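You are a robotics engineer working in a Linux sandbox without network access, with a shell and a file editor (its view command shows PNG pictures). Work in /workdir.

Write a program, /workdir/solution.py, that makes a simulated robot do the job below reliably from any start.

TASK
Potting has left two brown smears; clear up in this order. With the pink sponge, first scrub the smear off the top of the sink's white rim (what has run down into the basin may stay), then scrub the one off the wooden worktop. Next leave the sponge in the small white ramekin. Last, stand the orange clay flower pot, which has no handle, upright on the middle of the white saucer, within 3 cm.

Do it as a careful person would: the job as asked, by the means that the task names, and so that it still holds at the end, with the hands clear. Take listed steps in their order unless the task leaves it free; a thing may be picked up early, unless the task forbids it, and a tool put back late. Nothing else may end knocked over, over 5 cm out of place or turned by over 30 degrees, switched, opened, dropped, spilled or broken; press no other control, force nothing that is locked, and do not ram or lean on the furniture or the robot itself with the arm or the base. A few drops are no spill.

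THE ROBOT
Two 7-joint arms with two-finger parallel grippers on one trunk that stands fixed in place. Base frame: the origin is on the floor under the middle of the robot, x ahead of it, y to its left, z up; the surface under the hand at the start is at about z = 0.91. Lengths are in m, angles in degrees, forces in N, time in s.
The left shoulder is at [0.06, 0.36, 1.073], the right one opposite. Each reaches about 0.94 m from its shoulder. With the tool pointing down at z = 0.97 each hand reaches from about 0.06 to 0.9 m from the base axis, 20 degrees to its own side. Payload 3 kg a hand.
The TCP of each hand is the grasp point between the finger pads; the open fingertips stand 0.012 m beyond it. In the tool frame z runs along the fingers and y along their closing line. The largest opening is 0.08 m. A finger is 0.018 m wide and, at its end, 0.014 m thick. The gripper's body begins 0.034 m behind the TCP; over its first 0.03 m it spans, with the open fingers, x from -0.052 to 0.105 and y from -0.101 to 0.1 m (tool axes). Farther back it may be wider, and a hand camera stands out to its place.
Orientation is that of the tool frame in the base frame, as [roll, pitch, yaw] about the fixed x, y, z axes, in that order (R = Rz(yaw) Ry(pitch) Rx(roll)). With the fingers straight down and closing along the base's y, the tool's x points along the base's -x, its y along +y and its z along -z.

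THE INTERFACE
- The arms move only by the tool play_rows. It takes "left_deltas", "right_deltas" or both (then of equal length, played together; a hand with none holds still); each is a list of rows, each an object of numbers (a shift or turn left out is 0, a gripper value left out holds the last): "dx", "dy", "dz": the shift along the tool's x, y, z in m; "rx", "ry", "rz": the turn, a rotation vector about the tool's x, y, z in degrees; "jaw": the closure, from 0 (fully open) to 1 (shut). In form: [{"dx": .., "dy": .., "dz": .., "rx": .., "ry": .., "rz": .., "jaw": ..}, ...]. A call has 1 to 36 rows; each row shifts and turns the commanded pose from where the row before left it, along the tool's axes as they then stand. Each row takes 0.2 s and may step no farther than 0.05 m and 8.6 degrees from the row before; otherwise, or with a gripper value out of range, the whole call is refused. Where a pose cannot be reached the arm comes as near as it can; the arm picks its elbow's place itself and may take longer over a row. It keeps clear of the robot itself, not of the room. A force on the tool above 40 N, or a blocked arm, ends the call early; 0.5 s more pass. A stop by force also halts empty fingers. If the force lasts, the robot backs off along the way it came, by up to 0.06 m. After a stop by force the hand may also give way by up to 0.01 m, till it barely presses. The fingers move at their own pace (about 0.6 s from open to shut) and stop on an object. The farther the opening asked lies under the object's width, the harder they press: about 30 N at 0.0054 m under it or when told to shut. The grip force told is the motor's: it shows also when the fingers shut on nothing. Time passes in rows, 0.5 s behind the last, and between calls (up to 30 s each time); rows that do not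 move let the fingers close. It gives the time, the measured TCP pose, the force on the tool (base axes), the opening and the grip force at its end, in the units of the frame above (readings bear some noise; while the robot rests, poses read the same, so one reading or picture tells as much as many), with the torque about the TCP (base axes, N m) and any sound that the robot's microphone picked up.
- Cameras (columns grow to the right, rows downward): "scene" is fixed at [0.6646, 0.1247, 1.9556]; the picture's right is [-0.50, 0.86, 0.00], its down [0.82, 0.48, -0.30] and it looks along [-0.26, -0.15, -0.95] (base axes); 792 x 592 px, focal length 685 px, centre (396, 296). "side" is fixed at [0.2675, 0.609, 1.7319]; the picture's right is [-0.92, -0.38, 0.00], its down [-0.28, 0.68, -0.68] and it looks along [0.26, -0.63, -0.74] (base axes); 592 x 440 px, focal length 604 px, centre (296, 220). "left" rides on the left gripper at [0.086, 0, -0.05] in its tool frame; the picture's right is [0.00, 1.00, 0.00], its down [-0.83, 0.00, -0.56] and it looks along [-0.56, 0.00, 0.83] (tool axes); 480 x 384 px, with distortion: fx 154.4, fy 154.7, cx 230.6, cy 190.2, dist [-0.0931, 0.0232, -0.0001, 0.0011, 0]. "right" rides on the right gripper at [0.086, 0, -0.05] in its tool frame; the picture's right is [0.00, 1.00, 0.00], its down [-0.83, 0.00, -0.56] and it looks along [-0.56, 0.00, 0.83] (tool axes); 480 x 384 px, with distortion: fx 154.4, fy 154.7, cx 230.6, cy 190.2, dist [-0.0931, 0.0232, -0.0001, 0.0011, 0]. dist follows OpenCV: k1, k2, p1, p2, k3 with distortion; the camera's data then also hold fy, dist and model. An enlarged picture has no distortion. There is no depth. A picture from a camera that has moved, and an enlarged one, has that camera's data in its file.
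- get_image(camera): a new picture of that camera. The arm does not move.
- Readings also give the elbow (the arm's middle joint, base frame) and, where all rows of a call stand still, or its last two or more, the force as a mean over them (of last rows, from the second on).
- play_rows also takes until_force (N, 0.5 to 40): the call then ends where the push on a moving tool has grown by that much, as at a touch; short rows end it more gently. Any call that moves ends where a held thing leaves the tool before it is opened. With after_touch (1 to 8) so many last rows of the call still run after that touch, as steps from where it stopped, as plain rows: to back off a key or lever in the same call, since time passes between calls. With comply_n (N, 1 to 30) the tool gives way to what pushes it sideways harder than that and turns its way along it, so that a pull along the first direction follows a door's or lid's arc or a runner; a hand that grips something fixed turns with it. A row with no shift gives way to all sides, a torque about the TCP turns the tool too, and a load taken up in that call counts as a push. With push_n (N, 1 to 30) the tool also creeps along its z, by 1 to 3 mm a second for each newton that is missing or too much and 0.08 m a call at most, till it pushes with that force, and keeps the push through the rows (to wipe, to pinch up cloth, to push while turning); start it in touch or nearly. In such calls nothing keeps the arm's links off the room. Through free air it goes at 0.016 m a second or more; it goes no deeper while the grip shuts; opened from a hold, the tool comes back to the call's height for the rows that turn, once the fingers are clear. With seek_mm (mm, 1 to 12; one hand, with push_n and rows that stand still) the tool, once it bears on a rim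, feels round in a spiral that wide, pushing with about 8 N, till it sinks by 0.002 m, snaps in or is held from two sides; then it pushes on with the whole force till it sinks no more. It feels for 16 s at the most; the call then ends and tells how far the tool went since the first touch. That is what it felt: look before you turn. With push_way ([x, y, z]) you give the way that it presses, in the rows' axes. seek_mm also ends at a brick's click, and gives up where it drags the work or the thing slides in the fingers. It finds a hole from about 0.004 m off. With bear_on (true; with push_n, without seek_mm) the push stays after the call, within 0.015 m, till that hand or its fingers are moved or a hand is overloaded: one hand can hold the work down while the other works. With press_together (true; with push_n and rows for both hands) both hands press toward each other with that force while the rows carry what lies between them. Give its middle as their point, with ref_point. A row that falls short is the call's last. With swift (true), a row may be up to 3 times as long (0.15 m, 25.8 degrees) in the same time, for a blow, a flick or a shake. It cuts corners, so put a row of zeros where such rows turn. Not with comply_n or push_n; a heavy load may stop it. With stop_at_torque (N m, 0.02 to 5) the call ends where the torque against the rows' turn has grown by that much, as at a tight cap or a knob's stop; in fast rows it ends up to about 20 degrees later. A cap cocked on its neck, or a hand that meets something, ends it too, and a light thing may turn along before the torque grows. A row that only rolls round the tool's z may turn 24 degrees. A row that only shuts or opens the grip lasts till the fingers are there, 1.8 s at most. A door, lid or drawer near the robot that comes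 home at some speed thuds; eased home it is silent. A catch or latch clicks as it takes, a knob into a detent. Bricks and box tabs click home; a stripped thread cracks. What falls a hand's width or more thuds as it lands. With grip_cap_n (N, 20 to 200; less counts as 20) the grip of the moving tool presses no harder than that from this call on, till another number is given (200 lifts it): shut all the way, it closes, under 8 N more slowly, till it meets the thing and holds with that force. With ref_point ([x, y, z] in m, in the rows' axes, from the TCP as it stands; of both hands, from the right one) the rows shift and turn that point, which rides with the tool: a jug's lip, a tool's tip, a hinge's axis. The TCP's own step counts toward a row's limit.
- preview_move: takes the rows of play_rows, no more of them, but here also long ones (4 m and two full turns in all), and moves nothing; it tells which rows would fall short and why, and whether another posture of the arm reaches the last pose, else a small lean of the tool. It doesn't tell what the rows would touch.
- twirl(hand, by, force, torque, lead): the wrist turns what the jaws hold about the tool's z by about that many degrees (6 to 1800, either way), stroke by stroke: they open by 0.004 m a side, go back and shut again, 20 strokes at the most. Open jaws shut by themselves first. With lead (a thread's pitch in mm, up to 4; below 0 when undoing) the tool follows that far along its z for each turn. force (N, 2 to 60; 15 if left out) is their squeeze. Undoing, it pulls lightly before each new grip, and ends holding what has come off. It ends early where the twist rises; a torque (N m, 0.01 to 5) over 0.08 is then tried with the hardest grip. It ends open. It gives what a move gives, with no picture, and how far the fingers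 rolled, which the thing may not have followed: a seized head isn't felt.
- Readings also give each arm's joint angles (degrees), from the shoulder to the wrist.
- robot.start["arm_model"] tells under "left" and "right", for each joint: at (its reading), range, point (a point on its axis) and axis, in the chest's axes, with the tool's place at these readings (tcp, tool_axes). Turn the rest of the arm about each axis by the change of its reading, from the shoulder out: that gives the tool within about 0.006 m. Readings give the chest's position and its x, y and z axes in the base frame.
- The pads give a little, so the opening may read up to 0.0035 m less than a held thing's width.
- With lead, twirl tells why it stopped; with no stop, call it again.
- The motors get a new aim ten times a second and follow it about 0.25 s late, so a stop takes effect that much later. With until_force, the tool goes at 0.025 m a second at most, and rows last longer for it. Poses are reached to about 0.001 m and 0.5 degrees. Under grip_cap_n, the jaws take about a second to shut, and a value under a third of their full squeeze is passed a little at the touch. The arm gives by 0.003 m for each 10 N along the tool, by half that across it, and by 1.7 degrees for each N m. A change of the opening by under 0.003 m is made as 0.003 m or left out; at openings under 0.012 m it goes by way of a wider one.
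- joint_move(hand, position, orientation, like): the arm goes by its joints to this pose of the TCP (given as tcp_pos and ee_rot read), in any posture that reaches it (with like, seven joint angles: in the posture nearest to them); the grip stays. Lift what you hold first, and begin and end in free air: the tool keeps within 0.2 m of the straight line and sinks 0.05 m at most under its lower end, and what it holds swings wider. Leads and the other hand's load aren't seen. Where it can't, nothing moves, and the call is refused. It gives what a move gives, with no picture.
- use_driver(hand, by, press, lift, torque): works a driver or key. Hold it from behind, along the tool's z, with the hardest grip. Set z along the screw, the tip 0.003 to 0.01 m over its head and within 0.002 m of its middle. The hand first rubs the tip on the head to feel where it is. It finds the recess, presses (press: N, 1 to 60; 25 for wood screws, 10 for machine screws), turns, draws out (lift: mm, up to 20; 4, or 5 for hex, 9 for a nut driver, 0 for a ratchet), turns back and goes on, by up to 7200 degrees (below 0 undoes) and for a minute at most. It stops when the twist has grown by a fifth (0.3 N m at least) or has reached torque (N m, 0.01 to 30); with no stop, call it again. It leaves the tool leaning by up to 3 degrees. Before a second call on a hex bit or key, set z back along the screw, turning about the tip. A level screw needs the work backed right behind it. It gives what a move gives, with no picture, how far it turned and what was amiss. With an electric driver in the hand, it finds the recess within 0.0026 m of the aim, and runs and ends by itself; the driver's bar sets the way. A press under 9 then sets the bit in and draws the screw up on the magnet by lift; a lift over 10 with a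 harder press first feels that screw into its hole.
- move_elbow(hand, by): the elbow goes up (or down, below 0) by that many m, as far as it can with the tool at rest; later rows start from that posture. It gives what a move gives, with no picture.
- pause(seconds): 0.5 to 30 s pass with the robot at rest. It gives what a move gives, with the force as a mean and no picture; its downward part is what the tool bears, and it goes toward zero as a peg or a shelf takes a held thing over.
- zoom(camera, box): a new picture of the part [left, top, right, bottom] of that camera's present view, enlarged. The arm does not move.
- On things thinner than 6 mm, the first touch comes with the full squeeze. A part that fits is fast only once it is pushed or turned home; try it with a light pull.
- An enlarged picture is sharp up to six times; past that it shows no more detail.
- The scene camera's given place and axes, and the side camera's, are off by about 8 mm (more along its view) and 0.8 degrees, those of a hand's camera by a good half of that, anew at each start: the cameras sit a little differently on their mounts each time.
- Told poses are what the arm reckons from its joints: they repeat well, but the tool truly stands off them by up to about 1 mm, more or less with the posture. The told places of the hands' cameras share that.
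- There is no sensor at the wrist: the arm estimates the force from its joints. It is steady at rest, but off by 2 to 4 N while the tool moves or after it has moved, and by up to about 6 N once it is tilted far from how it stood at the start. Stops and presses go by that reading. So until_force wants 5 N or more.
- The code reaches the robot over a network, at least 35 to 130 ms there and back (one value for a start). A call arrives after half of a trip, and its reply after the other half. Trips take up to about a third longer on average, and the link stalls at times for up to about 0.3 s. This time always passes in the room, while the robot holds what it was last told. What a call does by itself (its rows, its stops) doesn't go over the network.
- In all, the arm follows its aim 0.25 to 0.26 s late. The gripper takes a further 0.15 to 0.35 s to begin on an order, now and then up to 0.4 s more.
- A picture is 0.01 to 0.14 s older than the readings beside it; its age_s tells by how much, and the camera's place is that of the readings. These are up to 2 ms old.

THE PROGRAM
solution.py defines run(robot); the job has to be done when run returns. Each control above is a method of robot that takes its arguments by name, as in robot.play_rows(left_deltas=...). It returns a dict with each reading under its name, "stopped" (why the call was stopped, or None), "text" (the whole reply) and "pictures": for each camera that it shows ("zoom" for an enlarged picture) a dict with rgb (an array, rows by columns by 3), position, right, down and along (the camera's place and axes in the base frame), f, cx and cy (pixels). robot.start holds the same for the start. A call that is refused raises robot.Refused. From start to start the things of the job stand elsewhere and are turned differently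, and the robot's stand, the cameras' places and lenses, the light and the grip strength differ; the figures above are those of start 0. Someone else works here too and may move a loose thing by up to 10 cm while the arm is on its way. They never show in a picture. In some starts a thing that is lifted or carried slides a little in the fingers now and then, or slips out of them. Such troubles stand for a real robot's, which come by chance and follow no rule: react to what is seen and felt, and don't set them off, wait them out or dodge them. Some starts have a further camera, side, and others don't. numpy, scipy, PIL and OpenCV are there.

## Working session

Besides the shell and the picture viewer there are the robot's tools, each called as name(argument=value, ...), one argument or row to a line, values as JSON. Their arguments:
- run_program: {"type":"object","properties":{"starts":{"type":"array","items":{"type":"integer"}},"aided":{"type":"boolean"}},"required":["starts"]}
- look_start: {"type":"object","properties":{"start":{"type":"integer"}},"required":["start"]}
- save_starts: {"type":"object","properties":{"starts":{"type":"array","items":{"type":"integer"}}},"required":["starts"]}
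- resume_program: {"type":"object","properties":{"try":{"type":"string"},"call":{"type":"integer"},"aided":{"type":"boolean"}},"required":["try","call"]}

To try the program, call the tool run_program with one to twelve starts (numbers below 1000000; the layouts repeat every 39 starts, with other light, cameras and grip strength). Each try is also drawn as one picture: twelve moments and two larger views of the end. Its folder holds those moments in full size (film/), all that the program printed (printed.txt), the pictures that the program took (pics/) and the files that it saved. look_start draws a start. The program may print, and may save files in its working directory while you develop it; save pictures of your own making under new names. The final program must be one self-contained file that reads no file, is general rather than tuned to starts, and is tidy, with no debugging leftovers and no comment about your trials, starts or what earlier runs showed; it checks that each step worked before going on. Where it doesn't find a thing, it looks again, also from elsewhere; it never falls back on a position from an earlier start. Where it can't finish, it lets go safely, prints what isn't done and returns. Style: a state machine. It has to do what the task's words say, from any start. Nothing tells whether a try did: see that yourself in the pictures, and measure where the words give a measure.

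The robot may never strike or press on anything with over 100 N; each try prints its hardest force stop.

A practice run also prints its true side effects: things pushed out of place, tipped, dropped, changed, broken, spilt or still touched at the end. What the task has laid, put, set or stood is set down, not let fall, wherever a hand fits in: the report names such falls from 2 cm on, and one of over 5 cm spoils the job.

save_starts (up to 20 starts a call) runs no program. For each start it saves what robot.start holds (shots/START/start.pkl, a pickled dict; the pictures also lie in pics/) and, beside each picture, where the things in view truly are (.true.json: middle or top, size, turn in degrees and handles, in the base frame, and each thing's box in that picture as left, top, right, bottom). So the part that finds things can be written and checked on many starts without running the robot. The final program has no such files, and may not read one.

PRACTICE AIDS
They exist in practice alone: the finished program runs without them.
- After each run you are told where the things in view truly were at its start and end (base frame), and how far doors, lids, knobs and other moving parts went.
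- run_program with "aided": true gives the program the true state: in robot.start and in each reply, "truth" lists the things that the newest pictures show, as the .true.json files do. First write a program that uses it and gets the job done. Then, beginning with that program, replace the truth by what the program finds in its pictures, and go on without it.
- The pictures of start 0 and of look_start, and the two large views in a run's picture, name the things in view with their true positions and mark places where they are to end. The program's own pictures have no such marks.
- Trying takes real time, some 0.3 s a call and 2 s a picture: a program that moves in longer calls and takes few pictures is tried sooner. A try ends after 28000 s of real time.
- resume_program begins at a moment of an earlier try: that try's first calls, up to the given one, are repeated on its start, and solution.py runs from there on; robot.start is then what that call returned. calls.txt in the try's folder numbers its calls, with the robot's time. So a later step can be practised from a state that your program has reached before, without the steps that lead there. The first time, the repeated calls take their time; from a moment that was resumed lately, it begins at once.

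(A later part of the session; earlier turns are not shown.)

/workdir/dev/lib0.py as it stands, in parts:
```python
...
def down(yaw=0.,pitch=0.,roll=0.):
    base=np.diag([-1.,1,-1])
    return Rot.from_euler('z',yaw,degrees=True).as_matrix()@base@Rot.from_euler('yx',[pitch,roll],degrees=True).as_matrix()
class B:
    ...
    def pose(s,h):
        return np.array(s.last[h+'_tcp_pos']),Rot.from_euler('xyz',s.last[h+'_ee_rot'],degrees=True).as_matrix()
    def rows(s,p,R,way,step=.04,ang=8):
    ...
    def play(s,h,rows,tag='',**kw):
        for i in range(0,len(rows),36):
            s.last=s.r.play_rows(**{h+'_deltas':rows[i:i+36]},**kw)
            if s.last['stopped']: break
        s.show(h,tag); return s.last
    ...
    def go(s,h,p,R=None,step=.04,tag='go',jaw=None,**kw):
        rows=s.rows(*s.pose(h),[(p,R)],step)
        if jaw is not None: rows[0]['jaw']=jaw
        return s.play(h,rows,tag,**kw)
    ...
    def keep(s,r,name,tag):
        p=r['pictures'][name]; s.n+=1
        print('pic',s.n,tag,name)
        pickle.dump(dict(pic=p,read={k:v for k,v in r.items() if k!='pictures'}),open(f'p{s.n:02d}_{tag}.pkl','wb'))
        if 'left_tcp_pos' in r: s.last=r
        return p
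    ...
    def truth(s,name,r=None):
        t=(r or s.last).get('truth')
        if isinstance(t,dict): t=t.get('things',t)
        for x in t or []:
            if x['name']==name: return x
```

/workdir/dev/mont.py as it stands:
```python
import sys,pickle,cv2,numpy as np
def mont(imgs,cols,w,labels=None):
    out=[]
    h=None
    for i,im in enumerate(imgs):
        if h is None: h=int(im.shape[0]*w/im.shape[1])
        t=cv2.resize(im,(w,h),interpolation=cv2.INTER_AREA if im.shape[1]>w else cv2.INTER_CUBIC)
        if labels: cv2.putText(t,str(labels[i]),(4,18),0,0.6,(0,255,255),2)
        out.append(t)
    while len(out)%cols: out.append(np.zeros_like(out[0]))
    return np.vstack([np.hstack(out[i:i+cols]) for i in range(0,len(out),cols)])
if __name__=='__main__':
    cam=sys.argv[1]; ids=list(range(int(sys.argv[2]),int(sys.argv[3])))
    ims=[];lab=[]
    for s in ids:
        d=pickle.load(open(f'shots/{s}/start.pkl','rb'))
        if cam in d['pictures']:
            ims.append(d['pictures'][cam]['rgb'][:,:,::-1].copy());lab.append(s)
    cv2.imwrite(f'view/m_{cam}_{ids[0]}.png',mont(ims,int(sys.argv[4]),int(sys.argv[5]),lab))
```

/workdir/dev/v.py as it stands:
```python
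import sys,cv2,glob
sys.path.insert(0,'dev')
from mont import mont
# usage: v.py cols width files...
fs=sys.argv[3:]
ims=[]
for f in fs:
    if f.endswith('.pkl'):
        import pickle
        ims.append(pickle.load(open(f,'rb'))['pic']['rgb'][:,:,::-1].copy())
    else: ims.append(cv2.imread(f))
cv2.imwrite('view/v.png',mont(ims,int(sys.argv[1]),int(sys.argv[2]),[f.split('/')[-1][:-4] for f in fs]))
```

resume_program(
  try="005_start0",
  call=67,
  aided=true,
)

```text
start 0: the program ran to its end; ended at 132 s after 31 calls; force stops 0; side effects: none; picture: runs/008_start0/film.png
truly, at the start (base frame, m): pink sponge middle [0.43, 0.03, 0.923]; ramekin middle [0.533, -0.02, 0.933], turned 178.0 degrees; flower pot middle [0.53, -0.12, 0.95], turned -90.0 degrees; saucer middle [0.765, -0.041, 0.92], turned 99.0 degrees; kettle lid middle [0.655, -0.287, 1.125], turned to -0.0 degrees (shut 0.0, open 82.0); kettle middle [0.645, -0.313, 1.024], turned -110.0 degrees; tap spout middle [0.762, 0.395, 1.175], turned to 0.0 degrees (shut -50.0, open 50.0); kettle switch middle [0.546, -0.302, 0.948], turned to 0.0 degrees (shut 0.0, open 14.0); kettle base middle [0.656, -0.283, 0.921], turned -110.0 degrees; red mug middle [0.406, -0.348, 0.956], turned -70.0 degrees; long spoon middle [0.41, -0.23, 0.913], turned -82.0 degrees; kettle plug middle [0.871, -0.4, 1.114], turned -90.0 degrees; kettle socket switch middle [0.879, -0.426, 1.149], turned to 9.0 degrees (shut -9.0, open 9.0); cold tap middle [0.83, 0.324, 0.97], turned to 0.0 degrees (shut 0.0, open 90.0); kettle cord middle [0.837, -0.381, 0.963]; salad spinner lid middle [0.438, -0.59, 1.051], turned to -0.0 degrees (shut 0.0, open 100.0)
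truly, at the end (base frame, m): pink sponge middle [0.631, -0.019, 0.939]; ramekin middle [0.63, -0.019, 0.933], turned -179.0 degrees; flower pot middle [0.53, -0.12, 0.95], turned -90.0 degrees; saucer middle [0.765, -0.041, 0.92], turned 99.0 degrees; kettle lid middle [0.655, -0.287, 1.125], turned to -0.0 degrees (shut 0.0, open 82.0); kettle middle [0.645, -0.313, 1.024], turned -110.0 degrees; kettle base middle [0.656, -0.283, 0.921], turned -110.0 degrees; kettle switch middle [0.546, -0.302, 0.948], turned to 0.0 degrees (shut 0.0, open 14.0); red mug middle [0.406, -0.348, 0.956], turned -70.0 degrees; long spoon middle [0.41, -0.23, 0.913], turned -82.0 degrees; salad spinner lid middle [0.438, -0.59, 1.051], turned to -0.0 degrees (shut 0.0, open 100.0); sink plug middle [0.83, 0.17, 0.947], turned -90.0 degrees; kettle cord middle [0.837, -0.381, 0.963]; salad spinner basket middle [0.44, -0.59, 0.968], turned to -0.0 degrees (shut 0.0, open 360.0); kettle plug middle [0.871, -0.4, 1.114], turned -90.0 degrees; fox planter middle [0.943, 0.137, 1.068], turned -90.0 degrees
truly, parts that move: kettle lid turns from 0 (shut) to 82 (open) degrees: -0 at the start, -0 to -0 on the way, -0 at the end; tap spout turns from -50 (shut) to 50 (open) degrees: 0 at the start, 0 to 0 on the way, 0 at the end; kettle switch turns from 0 (shut) to 14 (open) degrees: 0 at the start, 0 to 0 on the way, 0 at the end; kettle socket switch turns from -9 (shut) to 9 (open) degrees: 9 at the start, 9 to 9 on the way, 9 at the end; cold tap turns from 0 (shut) to 90 (open) degrees: 0 at the start, 0 to 0 on the way, 0 at the end; salad spinner lid turns from 0 (shut) to 100 (open) degrees: -0 at the start, -0 to -0 on the way, -0 at the end; salad spinner basket turns from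 0 (shut) to 360 (open) degrees: -0 at the start, -0 to -0 on the way, -0 at the end
pic 1 in_zleft zoom
  T [-0.5, -1.1, 3.2] [0.633, -0.021, 0.954] [0.95, 0.96, 0.959, 0.955] 0.976 [0.631, -0.023, 0.933] 0
pic 2 open_zleft zoom
  T [-0.4, 0.1, 1.1] [0.633, -0.019, 0.947] [0.931, 0.964, 0.963, 0.929] 0.978 [0.631, -0.023, 0.933] 0
pic 3 shut_zleft zoom
  T [-0.1, 0.2, 0.2] [0.633, -0.019, 0.947] [0.931, 0.964, 0.963, 0.929] 0.978 [0.631, -0.023, 0.933] 0
0.965 [0.7, 0.1, 3.3]
0.955 [-0.2, 0.1, 4.6]
0.949 [0.1, -0.1, 5.8]
pic 4 pressed_zleft zoom
  T [0.1, -0.1, 5.8] [0.633, -0.015, 0.933] [0.933, 0.955, 0.954, 0.932] 0.956 [0.631, -0.022, 0.933] 0
pic 5 out_zleft zoom
  T [0.2, 0.8, 0.1] [0.632, -0.016, 0.944] [0.933, 0.955, 0.955, 0.932] 0.973 [0.631, -0.017, 0.933] 0
pic 6 out_zleft zoom
  T [0.1, -0.4, 0.2] [0.631, -0.019, 0.939] [0.933, 0.955, 0.955, 0.933] 0.964 [0.63, -0.019, 0.933] 0
```

```bash
cd /workdir; python3 dev/v.py 3 420 runs/008_start0/p*.pkl
```

```text
(no output)
```

View /workdir/view/v.png

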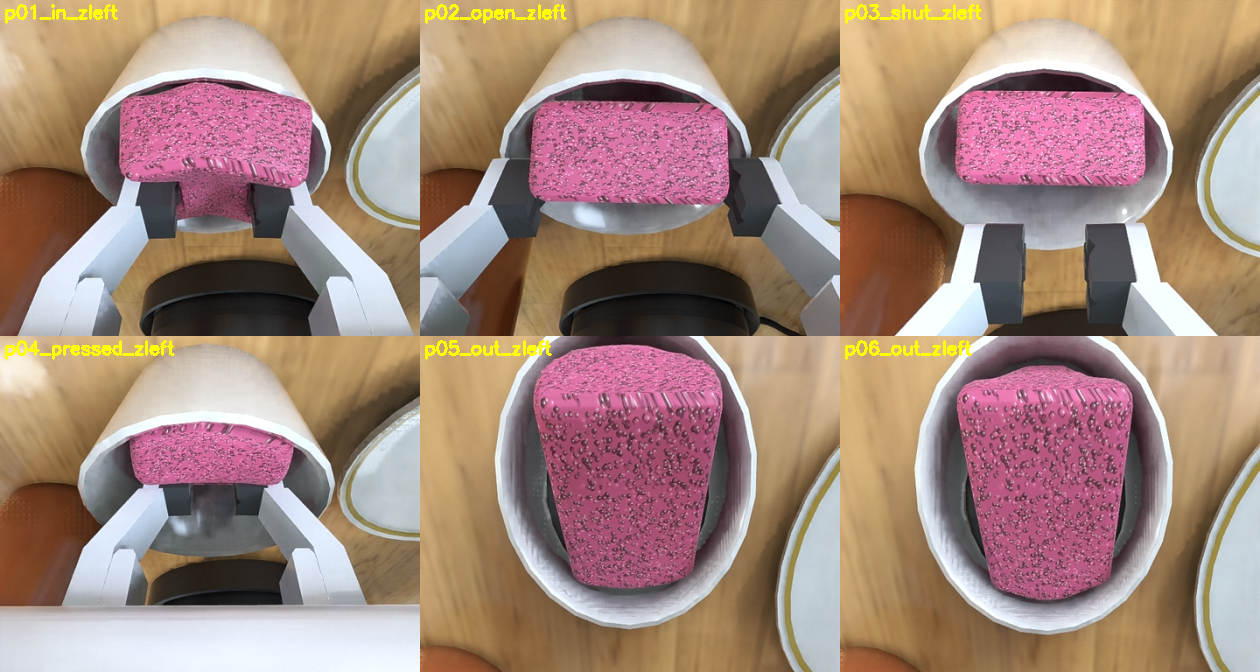

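```bash
cd /workdir; cat > dev/e7.py <<'E'
def run(robot):
    b=B(robot); h='right'; b.show=lambda *a:None
    import builtins
    W={n:np.array(b.truth(n)['centre']) for n in('pink sponge','ramekin','flower pot','saucer')}
    def pic(tag):
        b.pic(h,tag)
        for n in W:
            if b.truth(n): W[n]=np.array(b.truth(n)['centre'])
    pr=builtins.print; builtins.print=lambda *a:None
    p,R=b.pose('left'); b.play('left',b.rows(p,R,[([p[0]-.05,p[1],1.29],R),([.38,.36,1.29],down(0))],step=.049))
    p,R=b.pose(h); b.play(h,b.rows(p,R,[([*p[:2],1.26],R),([.38,-.22,1.24],down(0))],step=.049)); pic('s1')
    b.go(h,[.38,.02,1.24],down(0),step=.049); pic('s2')
    b.keep(robot.zoom(camera=h,box=[130,190,330,350]),'zoom','fingers')
    b.go(h,[.60,-.08,1.24],down(0),step=.049); pic('s3')
    X=W['saucer']; b.go(h,[X[0]-.07,X[1],1.08],down(15,-20),step=.049); pic('saucer')
    X=W['flower pot']; b.go(h,[X[0],X[1]+.04,1.06],down(0,-20),step=.049); pic('pot')
    X=W['ramekin']; b.go(h,[X[0],X[1],1.03],down(-45),step=.049); pic('ramekin')
    X=W['pink sponge']; b.go(h,[X[0],X[1],1.02],down(-90),step=.049); pic('sponge')
    builtins.print=pr
E
cat dev/lib0.py dev/e7.py > solution.py
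```

```text
(no output)
```

run_program(
  starts=[1,8,10,14,19,28,30,34],
  aided=true,
)

```text
start 1: the program ran to its end; ended at 16 s after 16 calls; force stops 0; side effects: none; picture: runs/009_start1/film.png
truly, at the start (base frame, m): pink sponge middle [0.38, -0.02, 0.923]; ramekin middle [0.503, -0.002, 0.933], turned 3.0 degrees; flower pot middle [0.452, -0.126, 0.95], turned 20.0 degrees; saucer middle [0.726, -0.114, 0.92], turned 0.0 degrees; kettle lid middle [0.605, -0.337, 1.125], turned to -0.0 degrees (shut 0.0, open 82.0); tap spout middle [0.712, 0.345, 1.175], turned to 0.0 degrees (shut -50.0, open 50.0); kettle middle [0.595, -0.363, 1.024], turned -110.0 degrees; kettle switch middle [0.496, -0.352, 0.948], turned to 0.0 degrees (shut 0.0, open 14.0); kettle base middle [0.606, -0.333, 0.921], turned -110.0 degrees; cold tap middle [0.78, 0.274, 0.97], turned to 0.0 degrees (shut 0.0, open 90.0); kettle plug middle [0.821, -0.45, 1.114], turned -90.0 degrees; red mug middle [0.356, -0.397, 0.956], turned -70.0 degrees; sink plug middle [0.78, 0.12, 0.947], turned -90.0 degrees; long spoon middle [0.36, -0.28, 0.913], turned -82.0 degrees; fox planter middle [0.893, 0.087, 1.068], turned -90.0 degrees; vinegar cruet middle [0.913, 0.22, 1.085], turned -90.0 degrees
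truly, at the end (base frame, m): pink sponge middle [0.38, -0.02, 0.923]; ramekin middle [0.503, -0.002, 0.933], turned 3.0 degrees; flower pot middle [0.452, -0.126, 0.95], turned 20.0 degrees; saucer middle [0.726, -0.114, 0.92], turned 0.0 degrees; long spoon middle [0.36, -0.28, 0.913], turned -82.0 degrees; tap spout middle [0.712, 0.345, 1.175], turned to 0.0 degrees (shut -50.0, open 50.0); kettle switch middle [0.496, -0.352, 0.948], turned to 0.0 degrees (shut 0.0, open 14.0); red mug middle [0.356, -0.397, 0.956], turned -70.0 degrees; kettle base middle [0.606, -0.333, 0.921], turned -110.0 degrees; kettle middle [0.595, -0.363, 1.024], turned -110.0 degrees; kettle lid middle [0.605, -0.337, 1.125], turned to -0.0 degrees (shut 0.0, open 82.0); sink plug middle [0.78, 0.12, 0.947], turned -90.0 degrees
truly, parts that move: kettle lid turns from 0 (shut) to 82 (open) degrees: -0 at the start, -0 to -0 on the way, -0 at the end; tap spout turns from -50 (shut) to 50 (open) degrees: 0 at the start, 0 to 0 on the way, 0 at the end; kettle switch turns from 0 (shut) to 14 (open) degrees: 0 at the start, 0 to 0 on the way, 0 at the end; cold tap turns from 0 (shut) to 90 (open) degrees: 0 at the start, 0 to 0 on the way, 0 at the end; salad spinner lid turns from 0 (shut) to 100 (open) degrees: -0 at the start, -0 to -0 on the way, -0 at the end; kettle socket switch turns from -9 (shut) to 9 (open) degrees: 9 at the start, 9 to 9 on the way, 9 at the end

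start 8: the program ran to its end; ended at 18 s after 16 calls; force stops 0; side effects: none; picture: runs/009_start8/film.png
truly, at the start (base frame, m): pink sponge middle [0.38, 0.03, 0.923]; ramekin middle [0.402, -0.068, 0.933], turned 76.0 degrees; flower pot middle [0.543, -0.087, 0.95], turned 2.0 degrees; saucer middle [0.704, -0.008, 0.92], turned -162.0 degrees; kettle lid middle [0.605, -0.287, 1.125], turned to -0.0 degrees (shut 0.0, open 82.0); tap spout middle [0.712, 0.395, 1.175], turned to 0.0 degrees (shut -50.0, open 50.0); kettle middle [0.595, -0.313, 1.024], turned -110.0 degrees; kettle switch middle [0.496, -0.302, 0.948], turned to 0.0 degrees (shut 0.0, open 14.0); kettle plug middle [0.821, -0.4, 1.114], turned -90.0 degrees; kettle base middle [0.606, -0.283, 0.921], turned -110.0 degrees; kettle socket switch middle [0.829, -0.426, 1.149], turned to 9.0 degrees (shut -9.0, open 9.0); cold tap middle [0.78, 0.324, 0.97], turned to 0.0 degrees (shut 0.0, open 90.0); kettle cord middle [0.787, -0.381, 0.963]; sink plug middle [0.78, 0.17, 0.947], turned -90.0 degrees; red mug middle [0.356, -0.348, 0.956], turned -70.0 degrees; long spoon middle [0.36, -0.23, 0.913], turned -82.0 degrees
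truly, at the end (base frame, m): pink sponge middle [0.38, 0.03, 0.923]; ramekin middle [0.402, -0.068, 0.933], turned 76.0 degrees; flower pot middle [0.543, -0.087, 0.95], turned 2.0 degrees; saucer middle [0.704, -0.008, 0.92], turned -162.0 degrees; long spoon middle [0.36, -0.23, 0.913], turned -82.0 degrees; tap spout middle [0.712, 0.395, 1.175], turned to 0.0 degrees (shut -50.0, open 50.0); kettle switch middle [0.496, -0.302, 0.948], turned to 0.0 degrees (shut 0.0, open 14.0); red mug middle [0.356, -0.348, 0.956], turned -70.0 degrees; kettle base middle [0.606, -0.283, 0.921], turned -110.0 degrees; kettle middle [0.595, -0.313, 1.024], turned -110.0 degrees; kettle lid middle [0.605, -0.287, 1.125], turned to -0.0 degrees (shut 0.0, open 82.0); sink plug middle [0.78, 0.17, 0.947], turned -90.0 degrees
truly, parts that move: kettle lid turns from 0 (shut) to 82 (open) degrees: -0 at the start, -0 to -0 on the way, -0 at the end; tap spout turns from -50 (shut) to 50 (open) degrees: 0 at the start, 0 to 0 on the way, 0 at the end; kettle switch turns from 0 (shut) to 14 (open) degrees: 0 at the start, 0 to 0 on the way, 0 at the end; kettle socket switch turns from -9 (shut) to 9 (open) degrees: 9 at the start, 9 to 9 on the way, 9 at the end; cold tap turns from 0 (shut) to 90 (open) degrees: 0 at the start, 0 to 0 on the way, 0 at the end; salad spinner lid turns from 0 (shut) to 100 (open) degrees: -0 at the start, -0 to -0 on the way, -0 at the end

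start 10: the program ran to its end; ended at 19 s after 16 calls; force stops 0; side effects: none; picture: runs/009_start10/film.png
truly, at the start (base frame, m): pink sponge middle [0.53, -0.07, 0.923]; ramekin middle [0.626, -0.049, 0.933], turned -13.0 degrees; flower pot middle [0.597, -0.169, 0.95], turned -7.0 degrees; saucer middle [0.834, -0.14, 0.92], turned -141.0 degrees; red mug middle [0.506, -0.447, 0.956], turned -70.0 degrees; long spoon middle [0.51, -0.33, 0.913], turned -82.0 degrees; kettle lid middle [0.755, -0.387, 1.125], turned to -0.0 degrees (shut 0.0, open 82.0); kettle switch middle [0.646, -0.402, 0.948], turned to 0.0 degrees (shut 0.0, open 14.0); tap spout middle [0.862, 0.295, 1.175], turned to 0.0 degrees (shut -50.0, open 50.0); kettle middle [0.745, -0.413, 1.024], turned -110.0 degrees; kettle base middle [0.756, -0.383, 0.921], turned -110.0 degrees; salad spinner lid middle [0.539, -0.69, 1.051], turned to -0.0 degrees (shut 0.0, open 100.0); salad spinner basket middle [0.54, -0.69, 0.968], turned to -0.0 degrees (shut 0.0, open 360.0); cold tap middle [0.93, 0.224, 0.97], turned to 0.0 degrees (shut 0.0, open 90.0); sink plug middle [0.93, 0.07, 0.947], turned -90.0 degrees
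truly, at the end (base frame, m): pink sponge middle [0.53, -0.07, 0.923]; ramekin middle [0.626, -0.049, 0.933], turned -13.0 degrees; flower pot middle [0.597, -0.169, 0.95], turned -7.0 degrees; saucer middle [0.834, -0.14, 0.92], turned -141.0 degrees; long spoon middle [0.51, -0.33, 0.913], turned -82.0 degrees; kettle switch middle [0.646, -0.402, 0.948], turned to 0.0 degrees (shut 0.0, open 14.0); red mug middle [0.506, -0.447, 0.956], turned -70.0 degrees; kettle base middle [0.756, -0.383, 0.921], turned -110.0 degrees; kettle middle [0.745, -0.413, 1.024], turned -110.0 degrees; kettle lid middle [0.755, -0.387, 1.125], turned to -0.0 degrees (shut 0.0, open 82.0); sink plug middle [0.93, 0.07, 0.947], turned -90.0 degrees
truly, parts that move: kettle lid turns from 0 (shut) to 82 (open) degrees: -0 at the start, -0 to -0 on the way, -0 at the end; kettle switch turns from 0 (shut) to 14 (open) degrees: 0 at the start, 0 to 0 on the way, 0 at the end; tap spout turns from -50 (shut) to 50 (open) degrees: 0 at the start, 0 to 0 on the way, 0 at the end; salad spinner lid turns from 0 (shut) to 100 (open) degrees: -0 at the start, -0 to -0 on the way, -0 at the end; salad spinner basket turns from 0 (shut) to 360 (open) degrees: -0 at the start, -0 to -0 on the way, -0 at the end; cold tap turns from 0 (shut) to 90 (open) degrees: 0 at the start, 0 to 0 on the way, 0 at the end

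start 14: the program ran to its end; ended at 20 s after 16 calls; force stops 0; side effects: none; picture: runs/009_start14/film.png
truly, at the start (base frame, m): pink sponge middle [0.38, 0.03, 0.923]; ramekin middle [0.589, 0.014, 0.933], turned -77.0 degrees; flower pot middle [0.472, 0.008, 0.95], turned 6.0 degrees; saucer middle [0.747, -0.043, 0.92], turned -95.0 degrees; kettle lid middle [0.605, -0.287, 1.125], turned to -0.0 degrees (shut 0.0, open 82.0); tap spout middle [0.712, 0.395, 1.175], turned to 0.0 degrees (shut -50.0, open 50.0); kettle plug middle [0.821, -0.4, 1.114], turned -90.0 degrees; kettle middle [0.595, -0.313, 1.024], turned -110.0 degrees; cold tap middle [0.78, 0.324, 0.97], turned to 0.0 degrees (shut 0.0, open 90.0); kettle base middle [0.606, -0.283, 0.921], turned -110.0 degrees; kettle switch middle [0.496, -0.302, 0.948], turned to 0.0 degrees (shut 0.0, open 14.0); vinegar cruet middle [0.913, 0.27, 1.085], turned -90.0 degrees; kettle cord middle [0.787, -0.381, 0.963]; fox planter middle [0.893, 0.137, 1.068], turned -90.0 degrees; sink plug middle [0.78, 0.17, 0.947], turned -90.0 degrees; young spider plant middle [0.946, 0.38, 1.102], turned -90.0 degrees
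truly, at the end (base frame, m): pink sponge middle [0.38, 0.03, 0.923]; ramekin middle [0.589, 0.014, 0.933], turned -77.0 degrees; flower pot middle [0.472, 0.008, 0.95], turned 6.0 degrees; saucer middle [0.747, -0.043, 0.92], turned -95.0 degrees; long spoon middle [0.36, -0.23, 0.913], turned -82.0 degrees; tap spout middle [0.712, 0.395, 1.175], turned to 0.0 degrees (shut -50.0, open 50.0); kettle switch middle [0.496, -0.302, 0.948], turned to 0.0 degrees (shut 0.0, open 14.0); red mug middle [0.356, -0.347, 0.956], turned -70.0 degrees; kettle base middle [0.606, -0.283, 0.921], turned -110.0 degrees; kettle middle [0.595, -0.313, 1.024], turned -110.0 degrees; kettle lid middle [0.605, -0.287, 1.125], turned to -0.0 degrees (shut 0.0, open 82.0); sink plug middle [0.78, 0.17, 0.947], turned -90.0 degrees
truly, parts that move: kettle lid turns from 0 (shut) to 82 (open) degrees: -0 at the start, -0 to -0 on the way, -0 at the end; tap spout turns from -50 (shut) to 50 (open) degrees: 0 at the start, 0 to 0 on the way, 0 at the end; cold tap turns from 0 (shut) to 90 (open) degrees: 0 at the start, 0 to 0 on the way, 0 at the end; kettle switch turns from 0 (shut) to 14 (open) degrees: 0 at the start, 0 to 0 on the way, 0 at the end; salad spinner lid turns from 0 (shut) to 100 (open) degrees: -0 at the start, -0 to -0 on the way, -0 at the end; kettle socket switch turns from -9 (shut) to 9 (open) degrees: 9 at the start, 9 to 9 on the way, 9 at the end

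start 19: the program ran to its end; ended at 18 s after 16 calls; force stops 0; side effects: none; picture: runs/009_start19/film.png
truly, at the start (base frame, m): pink sponge middle [0.38, -0.07, 0.923]; ramekin middle [0.521, -0.041, 0.933], turned 88.0 degrees; flower pot middle [0.495, -0.172, 0.95], turned 89.0 degrees; saucer middle [0.758, -0.082, 0.92], turned 118.0 degrees; kettle lid middle [0.605, -0.387, 1.125], turned to -0.0 degrees (shut 0.0, open 82.0); kettle middle [0.595, -0.413, 1.024], turned -110.0 degrees; kettle switch middle [0.496, -0.402, 0.948], turned to 0.0 degrees (shut 0.0, open 14.0); kettle plug middle [0.821, -0.5, 1.114], turned -90.0 degrees; kettle socket switch middle [0.829, -0.526, 1.149], turned to 9.0 degrees (shut -9.0, open 9.0); tap spout middle [0.712, 0.295, 1.175], turned to 0.0 degrees (shut -50.0, open 50.0); kettle base middle [0.606, -0.383, 0.921], turned -110.0 degrees; red mug middle [0.356, -0.447, 0.956], turned -70.0 degrees; kettle cord middle [0.787, -0.481, 0.963]; sugar canister lid middle [0.74, -0.66, 1.055], turned -90.0 degrees; salad spinner lid middle [0.389, -0.69, 1.051], turned to -0.0 degrees (shut 0.0, open 100.0); long spoon middle [0.36, -0.33, 0.913], turned -82.0 degrees
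truly, at the end (base frame, m): pink sponge middle [0.38, -0.07, 0.923]; ramekin middle [0.521, -0.041, 0.933], turned 88.0 degrees; flower pot middle [0.495, -0.172, 0.95], turned 89.0 degrees; saucer middle [0.758, -0.082, 0.92], turned 118.0 degrees; long spoon middle [0.36, -0.33, 0.913], turned -82.0 degrees; kettle switch middle [0.496, -0.402, 0.948], turned to 0.0 degrees (shut 0.0, open 14.0); tap spout middle [0.712, 0.295, 1.175], turned to 0.0 degrees (shut -50.0, open 50.0); red mug middle [0.356, -0.447, 0.956], turned -70.0 degrees; kettle base middle [0.606, -0.383, 0.921], turned -110.0 degrees; kettle middle [0.595, -0.413, 1.024], turned -110.0 degrees; kettle lid middle [0.605, -0.387, 1.125], turned to -0.0 degrees (shut 0.0, open 82.0); sink plug middle [0.78, 0.07, 0.947], turned -90.0 degrees; hand soap pump middle [0.741, 0.495, 1.083], slid to -0.0 (shut 0.0, open 0.016)
truly, parts that move: kettle lid turns from 0 (shut) to 82 (open) degrees: -0 at the start, -0 to -0 on the way, -0 at the end; kettle switch turns from 0 (shut) to 14 (open) degrees: 0 at the start, 0 to 0 on the way, 0 at the end; kettle socket switch turns from -9 (shut) to 9 (open) degrees: 9 at the start, 9 to 9 on the way, 9 at the end; tap spout turns from -50 (shut) to 50 (open) degrees: 0 at the start, 0 to 0 on the way, 0 at the end; salad spinner lid turns from 0 (shut) to 100 (open) degrees: -0 at the start, -0 to -0 on the way, -0 at the end; hand soap pump slides from 0 (shut) to 16 (open) mm: -0 at the start, -0 to -0 on the way, -0 at the end; cold tap turns from 0 (shut) to 90 (open) degrees: 0 at the start, 0 to 0 on the way, 0 at the end

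start 28: the program ran to its end; ended at 17 s after 16 calls; force stops 0; side effects: none; picture: runs/009_start28/film.png
truly, at the start (base frame, m): pink sponge middle [0.43, -0.07, 0.923]; ramekin middle [0.529, -0.078, 0.933], turned -104.0 degrees; flower pot middle [0.59, -0.193, 0.95], turned 177.0 degrees; saucer middle [0.823, -0.141, 0.92], turned -87.0 degrees; kettle lid middle [0.655, -0.387, 1.125], turned to -0.0 degrees (shut 0.0, open 82.0); tap spout middle [0.762, 0.295, 1.175], turned to 0.0 degrees (shut -50.0, open 50.0); kettle middle [0.645, -0.413, 1.024], turned -110.0 degrees; kettle switch middle [0.546, -0.402, 0.948], turned to 0.0 degrees (shut 0.0, open 14.0); red mug middle [0.406, -0.447, 0.956], turned -70.0 degrees; long spoon middle [0.41, -0.33, 0.913], turned -82.0 degrees; kettle base middle [0.656, -0.383, 0.921], turned -110.0 degrees; salad spinner lid middle [0.439, -0.69, 1.051], turned to -0.0 degrees (shut 0.0, open 100.0); kettle plug middle [0.871, -0.5, 1.114], turned -90.0 degrees; kettle socket switch middle [0.879, -0.526, 1.149], turned to 9.0 degrees (shut -9.0, open 9.0); cold tap middle [0.83, 0.224, 0.97], turned to 0.0 degrees (shut 0.0, open 90.0)
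truly, at the end (base frame, m): pink sponge middle [0.43, -0.07, 0.923]; ramekin middle [0.529, -0.078, 0.933], turned -104.0 degrees; flower pot middle [0.59, -0.193, 0.95], turned 177.0 degrees; saucer middle [0.823, -0.141, 0.92], turned -87.0 degrees; long spoon middle [0.41, -0.33, 0.913], turned -82.0 degrees; kettle switch middle [0.546, -0.402, 0.948], turned to 0.0 degrees (shut 0.0, open 14.0); red mug middle [0.406, -0.447, 0.956], turned -70.0 degrees; kettle base middle [0.656, -0.383, 0.921], turned -110.0 degrees; kettle middle [0.645, -0.413, 1.024], turned -110.0 degrees; kettle lid middle [0.655, -0.387, 1.125], turned to -0.0 degrees (shut 0.0, open 82.0); tap spout middle [0.762, 0.295, 1.175], turned to 0.0 degrees (shut -50.0, open 50.0); sink plug middle [0.83, 0.07, 0.947], turned -90.0 degrees
truly, parts that move: kettle lid turns from 0 (shut) to 82 (open) degrees: -0 at the start, -0 to -0 on the way, -0 at the end; tap spout turns from -50 (shut) to 50 (open) degrees: 0 at the start, 0 to 0 on the way, 0 at the end; kettle switch turns from 0 (shut) to 14 (open) degrees: 0 at the start, 0 to 0 on the way, 0 at the end; salad spinner lid turns from 0 (shut) to 100 (open) degrees: -0 at the start, -0 to -0 on the way, -0 at the end; kettle socket switch turns from -9 (shut) to 9 (open) degrees: 9 at the start, 9 to 9 on the way, 9 at the end; cold tap turns from 0 (shut) to 90 (open) degrees: 0 at the start, 0 to 0 on the way, 0 at the end

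start 30: the program ran to its end; ended at 19 s after 16 calls; force stops 0; side effects: none; picture: runs/009_start30/film.png
truly, at the start (base frame, m): pink sponge middle [0.38, -0.12, 0.923]; ramekin middle [0.46, -0.118, 0.933], turned -91.0 degrees; flower pot middle [0.403, -0.237, 0.95], turned 83.0 degrees; saucer middle [0.679, -0.23, 0.92], turned -92.0 degrees; kettle lid middle [0.605, -0.437, 1.125], turned to -0.0 degrees (shut 0.0, open 82.0); kettle switch middle [0.496, -0.452, 0.948], turned to 0.0 degrees (shut 0.0, open 14.0); kettle middle [0.595, -0.463, 1.024], turned -110.0 degrees; red mug middle [0.356, -0.498, 0.956], turned -70.0 degrees; long spoon middle [0.36, -0.38, 0.913], turned -82.0 degrees; kettle base middle [0.606, -0.433, 0.921], turned -110.0 degrees; tap spout middle [0.712, 0.245, 1.175], turned to 0.0 degrees (shut -50.0, open 50.0); salad spinner lid middle [0.388, -0.74, 1.051], turned to -0.0 degrees (shut 0.0, open 100.0); salad spinner basket middle [0.39, -0.74, 0.968], turned to -0.0 degrees (shut 0.0, open 360.0); kettle plug middle [0.821, -0.55, 1.114], turned -90.0 degrees; kettle socket switch middle [0.829, -0.576, 1.149], turned to 9.0 degrees (shut -9.0, open 9.0); sink plug middle [0.78, 0.02, 0.947], turned -90.0 degrees
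truly, at the end (base frame, m): pink sponge middle [0.38, -0.12, 0.923]; ramekin middle [0.46, -0.118, 0.933], turned -91.0 degrees; flower pot middle [0.403, -0.237, 0.95], turned 83.0 degrees; saucer middle [0.679, -0.23, 0.92], turned -92.0 degrees; long spoon middle [0.36, -0.38, 0.913], turned -82.0 degrees; kettle switch middle [0.496, -0.452, 0.948], turned to 0.0 degrees (shut 0.0, open 14.0); tap spout middle [0.712, 0.245, 1.175], turned to 0.0 degrees (shut -50.0, open 50.0); red mug middle [0.356, -0.498, 0.956], turned -70.0 degrees; kettle base middle [0.606, -0.433, 0.921], turned -110.0 degrees; kettle middle [0.595, -0.463, 1.024], turned -110.0 degrees; kettle lid middle [0.605, -0.437, 1.125], turned to -0.0 degrees (shut 0.0, open 82.0); hand soap pump middle [0.741, 0.445, 1.083], slid to -0.0 (shut 0.0, open 0.016); sink plug middle [0.78, 0.02, 0.947], turned -90.0 degrees
truly, parts that move: kettle lid turns from 0 (shut) to 82 (open) degrees: -0 at the start, -0 to -0 on the way, -0 at the end; kettle switch turns from 0 (shut) to 14 (open) degrees: 0 at the start, 0 to 0 on the way, 0 at the end; tap spout turns from -50 (shut) to 50 (open) degrees: 0 at the start, 0 to 0 on the way, 0 at the end; salad spinner lid turns from 0 (shut) to 100 (open) degrees: -0 at the start, -0 to -0 on the way, -0 at the end; salad spinner basket turns from 0 (shut) to 360 (open) degrees: -0 at the start, -0 to -0 on the way, -0 at the end; kettle socket switch turns from -9 (shut) to 9 (open) degrees: 9 at the start, 9 to 9 on the way, 9 at the end; hand soap pump slides from 0 (shut) to 16 (open) mm: -0 at the start, -0 to -0 on the way, -0 at the end; cold tap turns from 0 (shut) to 90 (open) degrees: 0 at the start, 0 to 0 on the way, 0 at the end

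start 34: the program ran to its end; ended at 20 s after 16 calls; force stops 0; side effects: none; picture: runs/009_start34/film.png
truly, at the start (base frame, m): pink sponge middle [0.48, -0.02, 0.923]; ramekin middle [0.654, 0.004, 0.933], turned -126.0 degrees; flower pot middle [0.56, -0.159, 0.95], turned -91.0 degrees; saucer middle [0.836, -0.046, 0.92], turned 152.0 degrees; kettle lid middle [0.705, -0.337, 1.125], turned to -0.0 degrees (shut 0.0, open 82.0); tap spout middle [0.812, 0.345, 1.175], turned to 0.0 degrees (shut -50.0, open 50.0); kettle switch middle [0.596, -0.352, 0.948], turned to 0.0 degrees (shut 0.0, open 14.0); kettle middle [0.695, -0.363, 1.024], turned -110.0 degrees; red mug middle [0.456, -0.398, 0.956], turned -70.0 degrees; long spoon middle [0.46, -0.28, 0.913], turned -82.0 degrees; kettle base middle [0.706, -0.333, 0.921], turned -110.0 degrees; cold tap middle [0.88, 0.274, 0.97], turned to 0.0 degrees (shut 0.0, open 90.0); salad spinner lid middle [0.488, -0.64, 1.051], turned to -0.0 degrees (shut 0.0, open 100.0); sink plug middle [0.88, 0.12, 0.947], turned -90.0 degrees; hand soap pump middle [0.841, 0.545, 1.083], slid to -0.0 (shut 0.0, open 0.016); hot tap middle [0.88, 0.416, 0.97], turned to 0.0 degrees (shut 0.0, open 90.0)
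truly, at the end (base frame, m): pink sponge middle [0.48, -0.02, 0.923]; ramekin middle [0.654, 0.004, 0.933], turned -126.0 degrees; flower pot middle [0.56, -0.159, 0.95], turned -91.0 degrees; saucer middle [0.836, -0.046, 0.92], turned 152.0 degrees; long spoon middle [0.46, -0.28, 0.913], turned -82.0 degrees; kettle switch middle [0.596, -0.352, 0.948], turned to 0.0 degrees (shut 0.0, open 14.0); red mug middle [0.456, -0.398, 0.956], turned -70.0 degrees; kettle base middle [0.706, -0.333, 0.921], turned -110.0 degrees; kettle middle [0.695, -0.363, 1.024], turned -110.0 degrees; kettle lid middle [0.705, -0.337, 1.125], turned to -0.0 degrees (shut 0.0, open 82.0); sink plug middle [0.88, 0.12, 0.947], turned -90.0 degrees; tap spout middle [0.812, 0.345, 1.175], turned to 0.0 degrees (shut -50.0, open 50.0)
truly, parts that move: kettle lid turns from 0 (shut) to 82 (open) degrees: -0 at the start, -0 to -0 on the way, -0 at the end; tap spout turns from -50 (shut) to 50 (open) degrees: 0 at the start, 0 to 0 on the way, 0 at the end; kettle switch turns from 0 (shut) to 14 (open) degrees: 0 at the start, 0 to 0 on the way, 0 at the end; cold tap turns from 0 (shut) to 90 (open) degrees: 0 at the start, 0 to 0 on the way, 0 at the end; salad spinner lid turns from 0 (shut) to 100 (open) degrees: -0 at the start, -0 to -0 on the way, -0 at the end; hand soap pump slides from 0 (shut) to 16 (open) mm: -0 at the start, -0 to -0 on the way, -0 at the end; hot tap turns from 0 (shut) to 90 (open) degrees: 0 at the start, 0 to 0 on the way, 0 at the end
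```

```bash
cd /workdir; ls runs
```

```text
003_start0
004_start0
005_start0
006_start0
007_start34
008_start0
009_start1
009_start10
009_start14
009_start19
009_start28
009_start30
009_start34
009_start8
```

```bash
cd /workdir
python3 dev/v.py 4 480 runs/009_start{8,19,34}/p*.pkl
```

```text
(no output)
```

View /workdir/view/v.png

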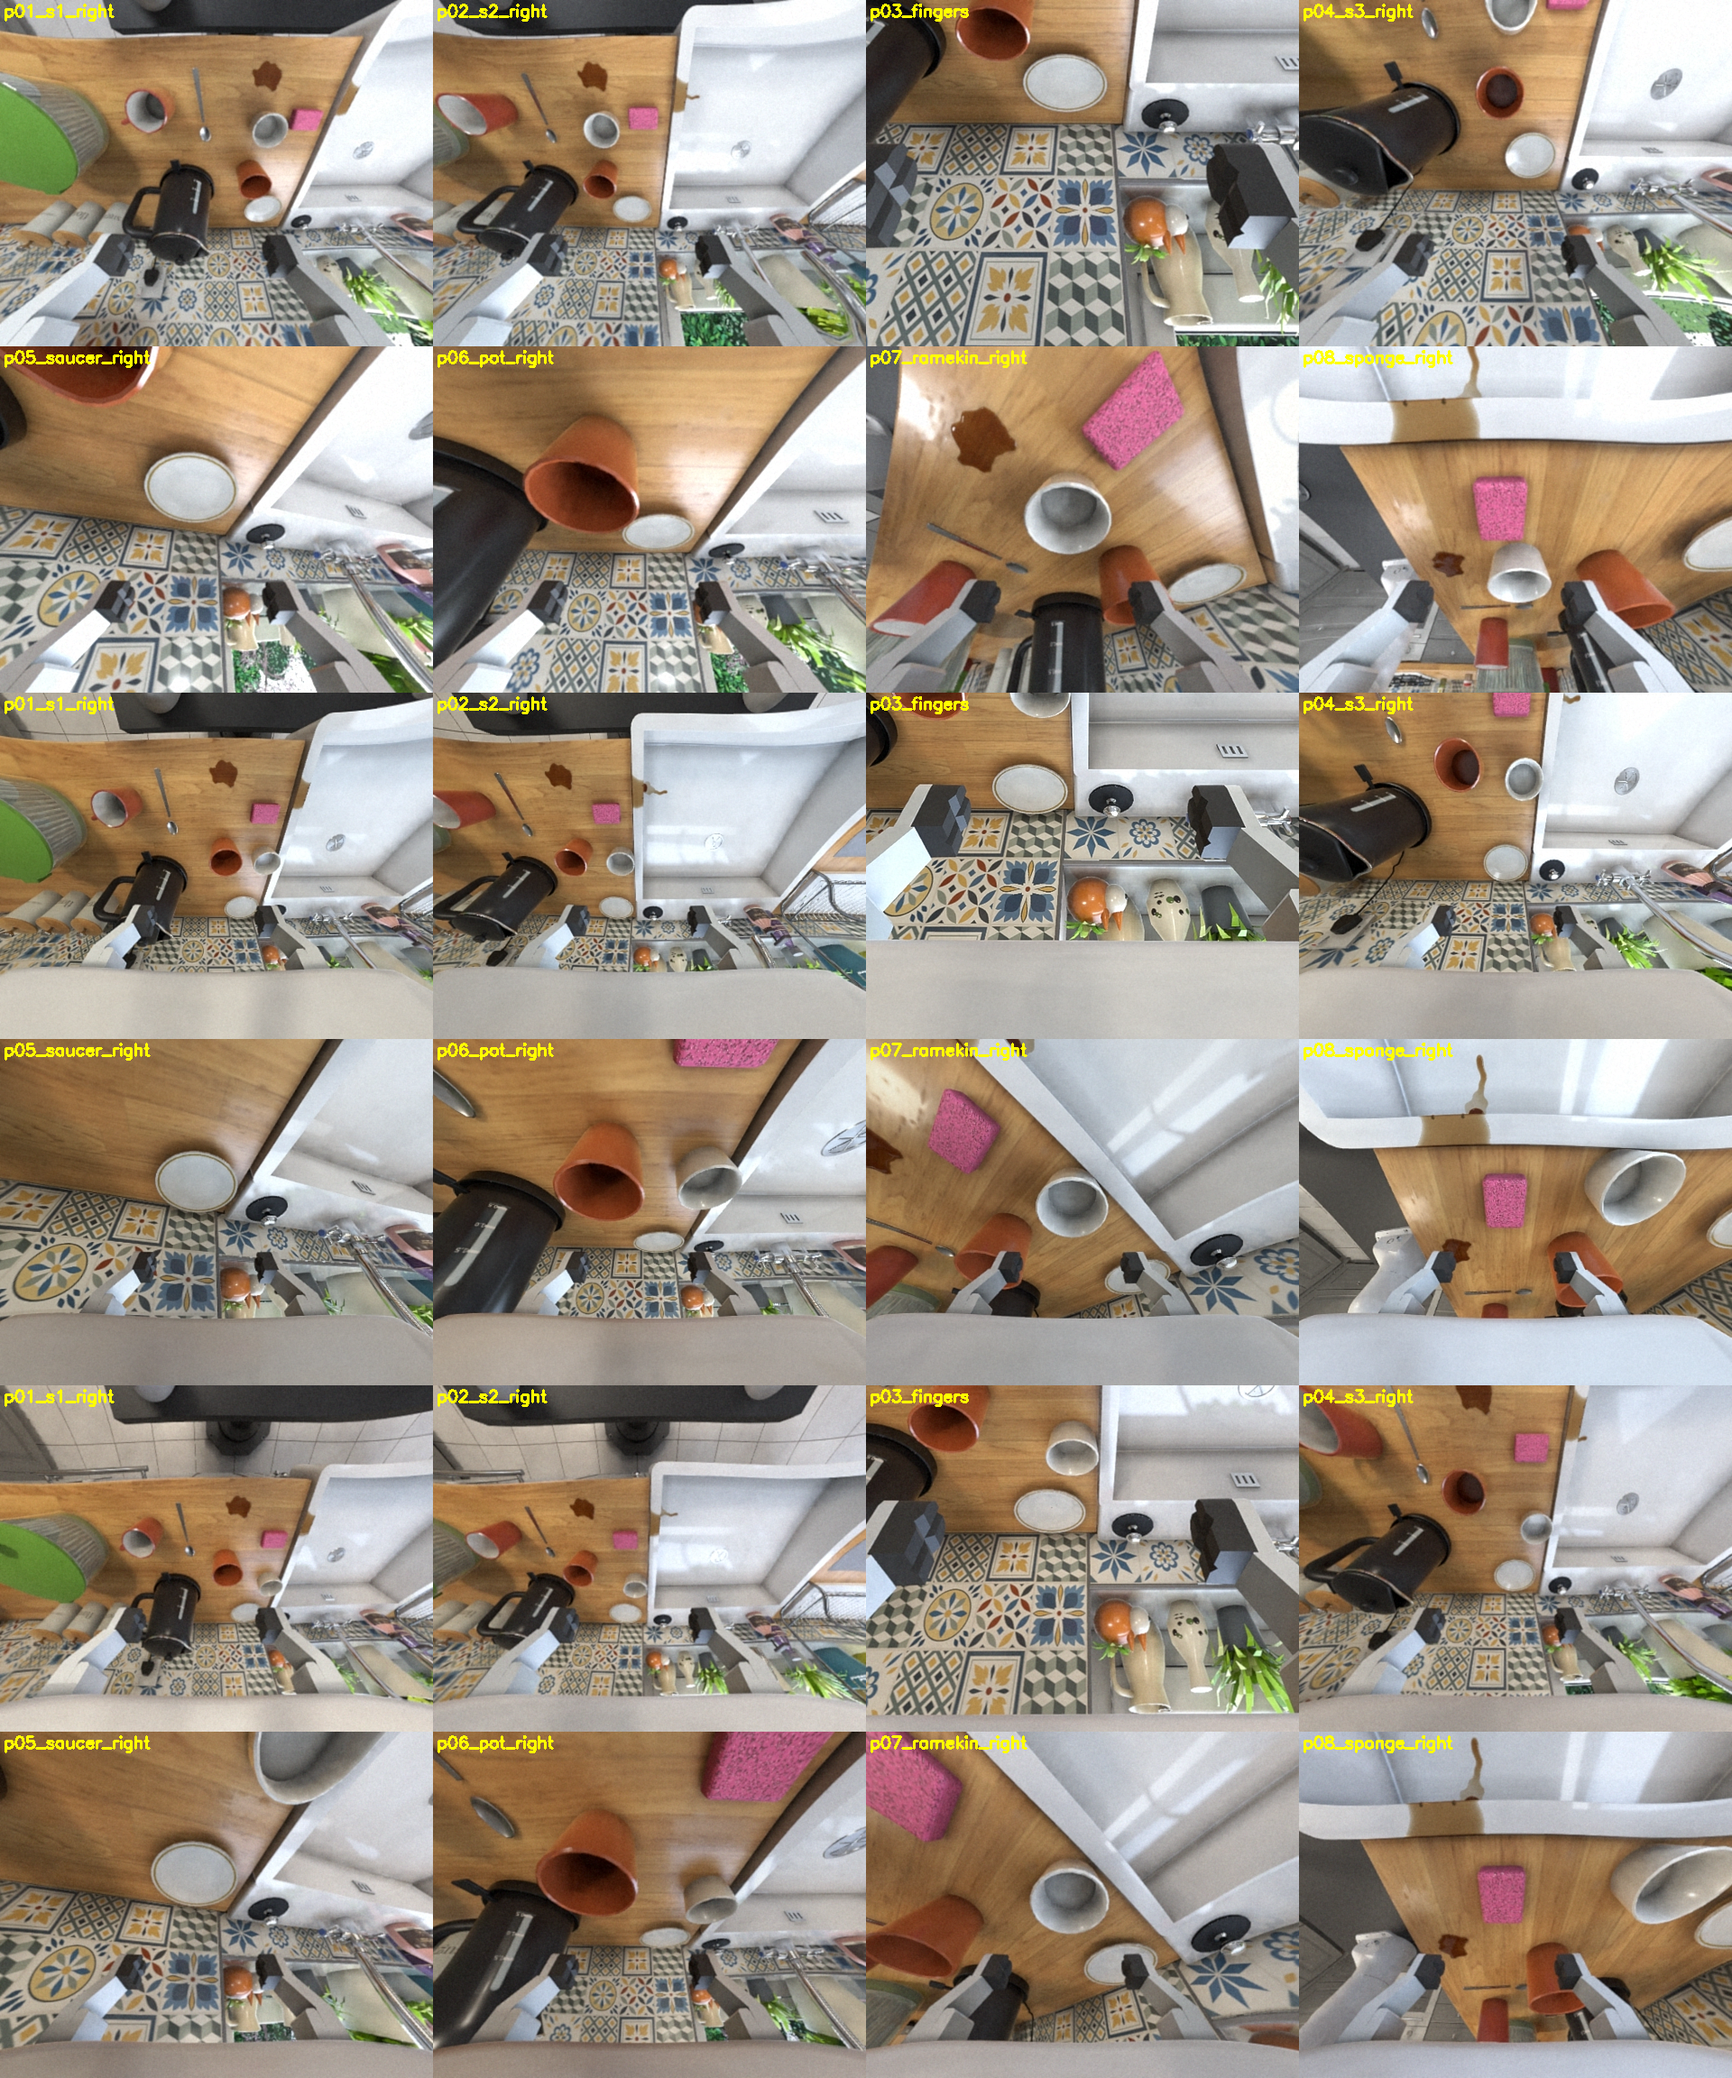

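```bash
cd /workdir; python3 - <<'E'
import pickle,numpy as np,glob
from scipy.spatial.transform import Rotation as Rot
np.set_printoptions(precision=4,suppress=True,linewidth=200)
for s in (1,8,10,14,19,28,30,34):
    d=pickle.load(open(f'runs/009_start{s}/p02_s2_right.pkl','rb'));p=d['pic'];r=d['read']
    R=Rot.from_euler('xyz',r['right_ee_rot'],degrees=True).as_matrix()
    q=pickle.load(open(f'shots/{s}/start.pkl','rb'))['pictures']['right']
    z=pickle.load(open(f'runs/009_start{s}/p03_fingers.pkl','rb'))['pic']
    print(s,R.T@(p['position']-r['right_tcp_pos']),R.T@p['along'],p['f'],p['cx'],p['cy'],p['dist'],q['f'],z['f'],z['cx'],z['cy'])
E
python3 dev/v.py 8 240 shots/{0..39}/pics/000_right.png
```

```text
Traceback (most recent call last):
  File "<stdin>", line 6, in <module>
KeyError: 'right_ee_rot'
```

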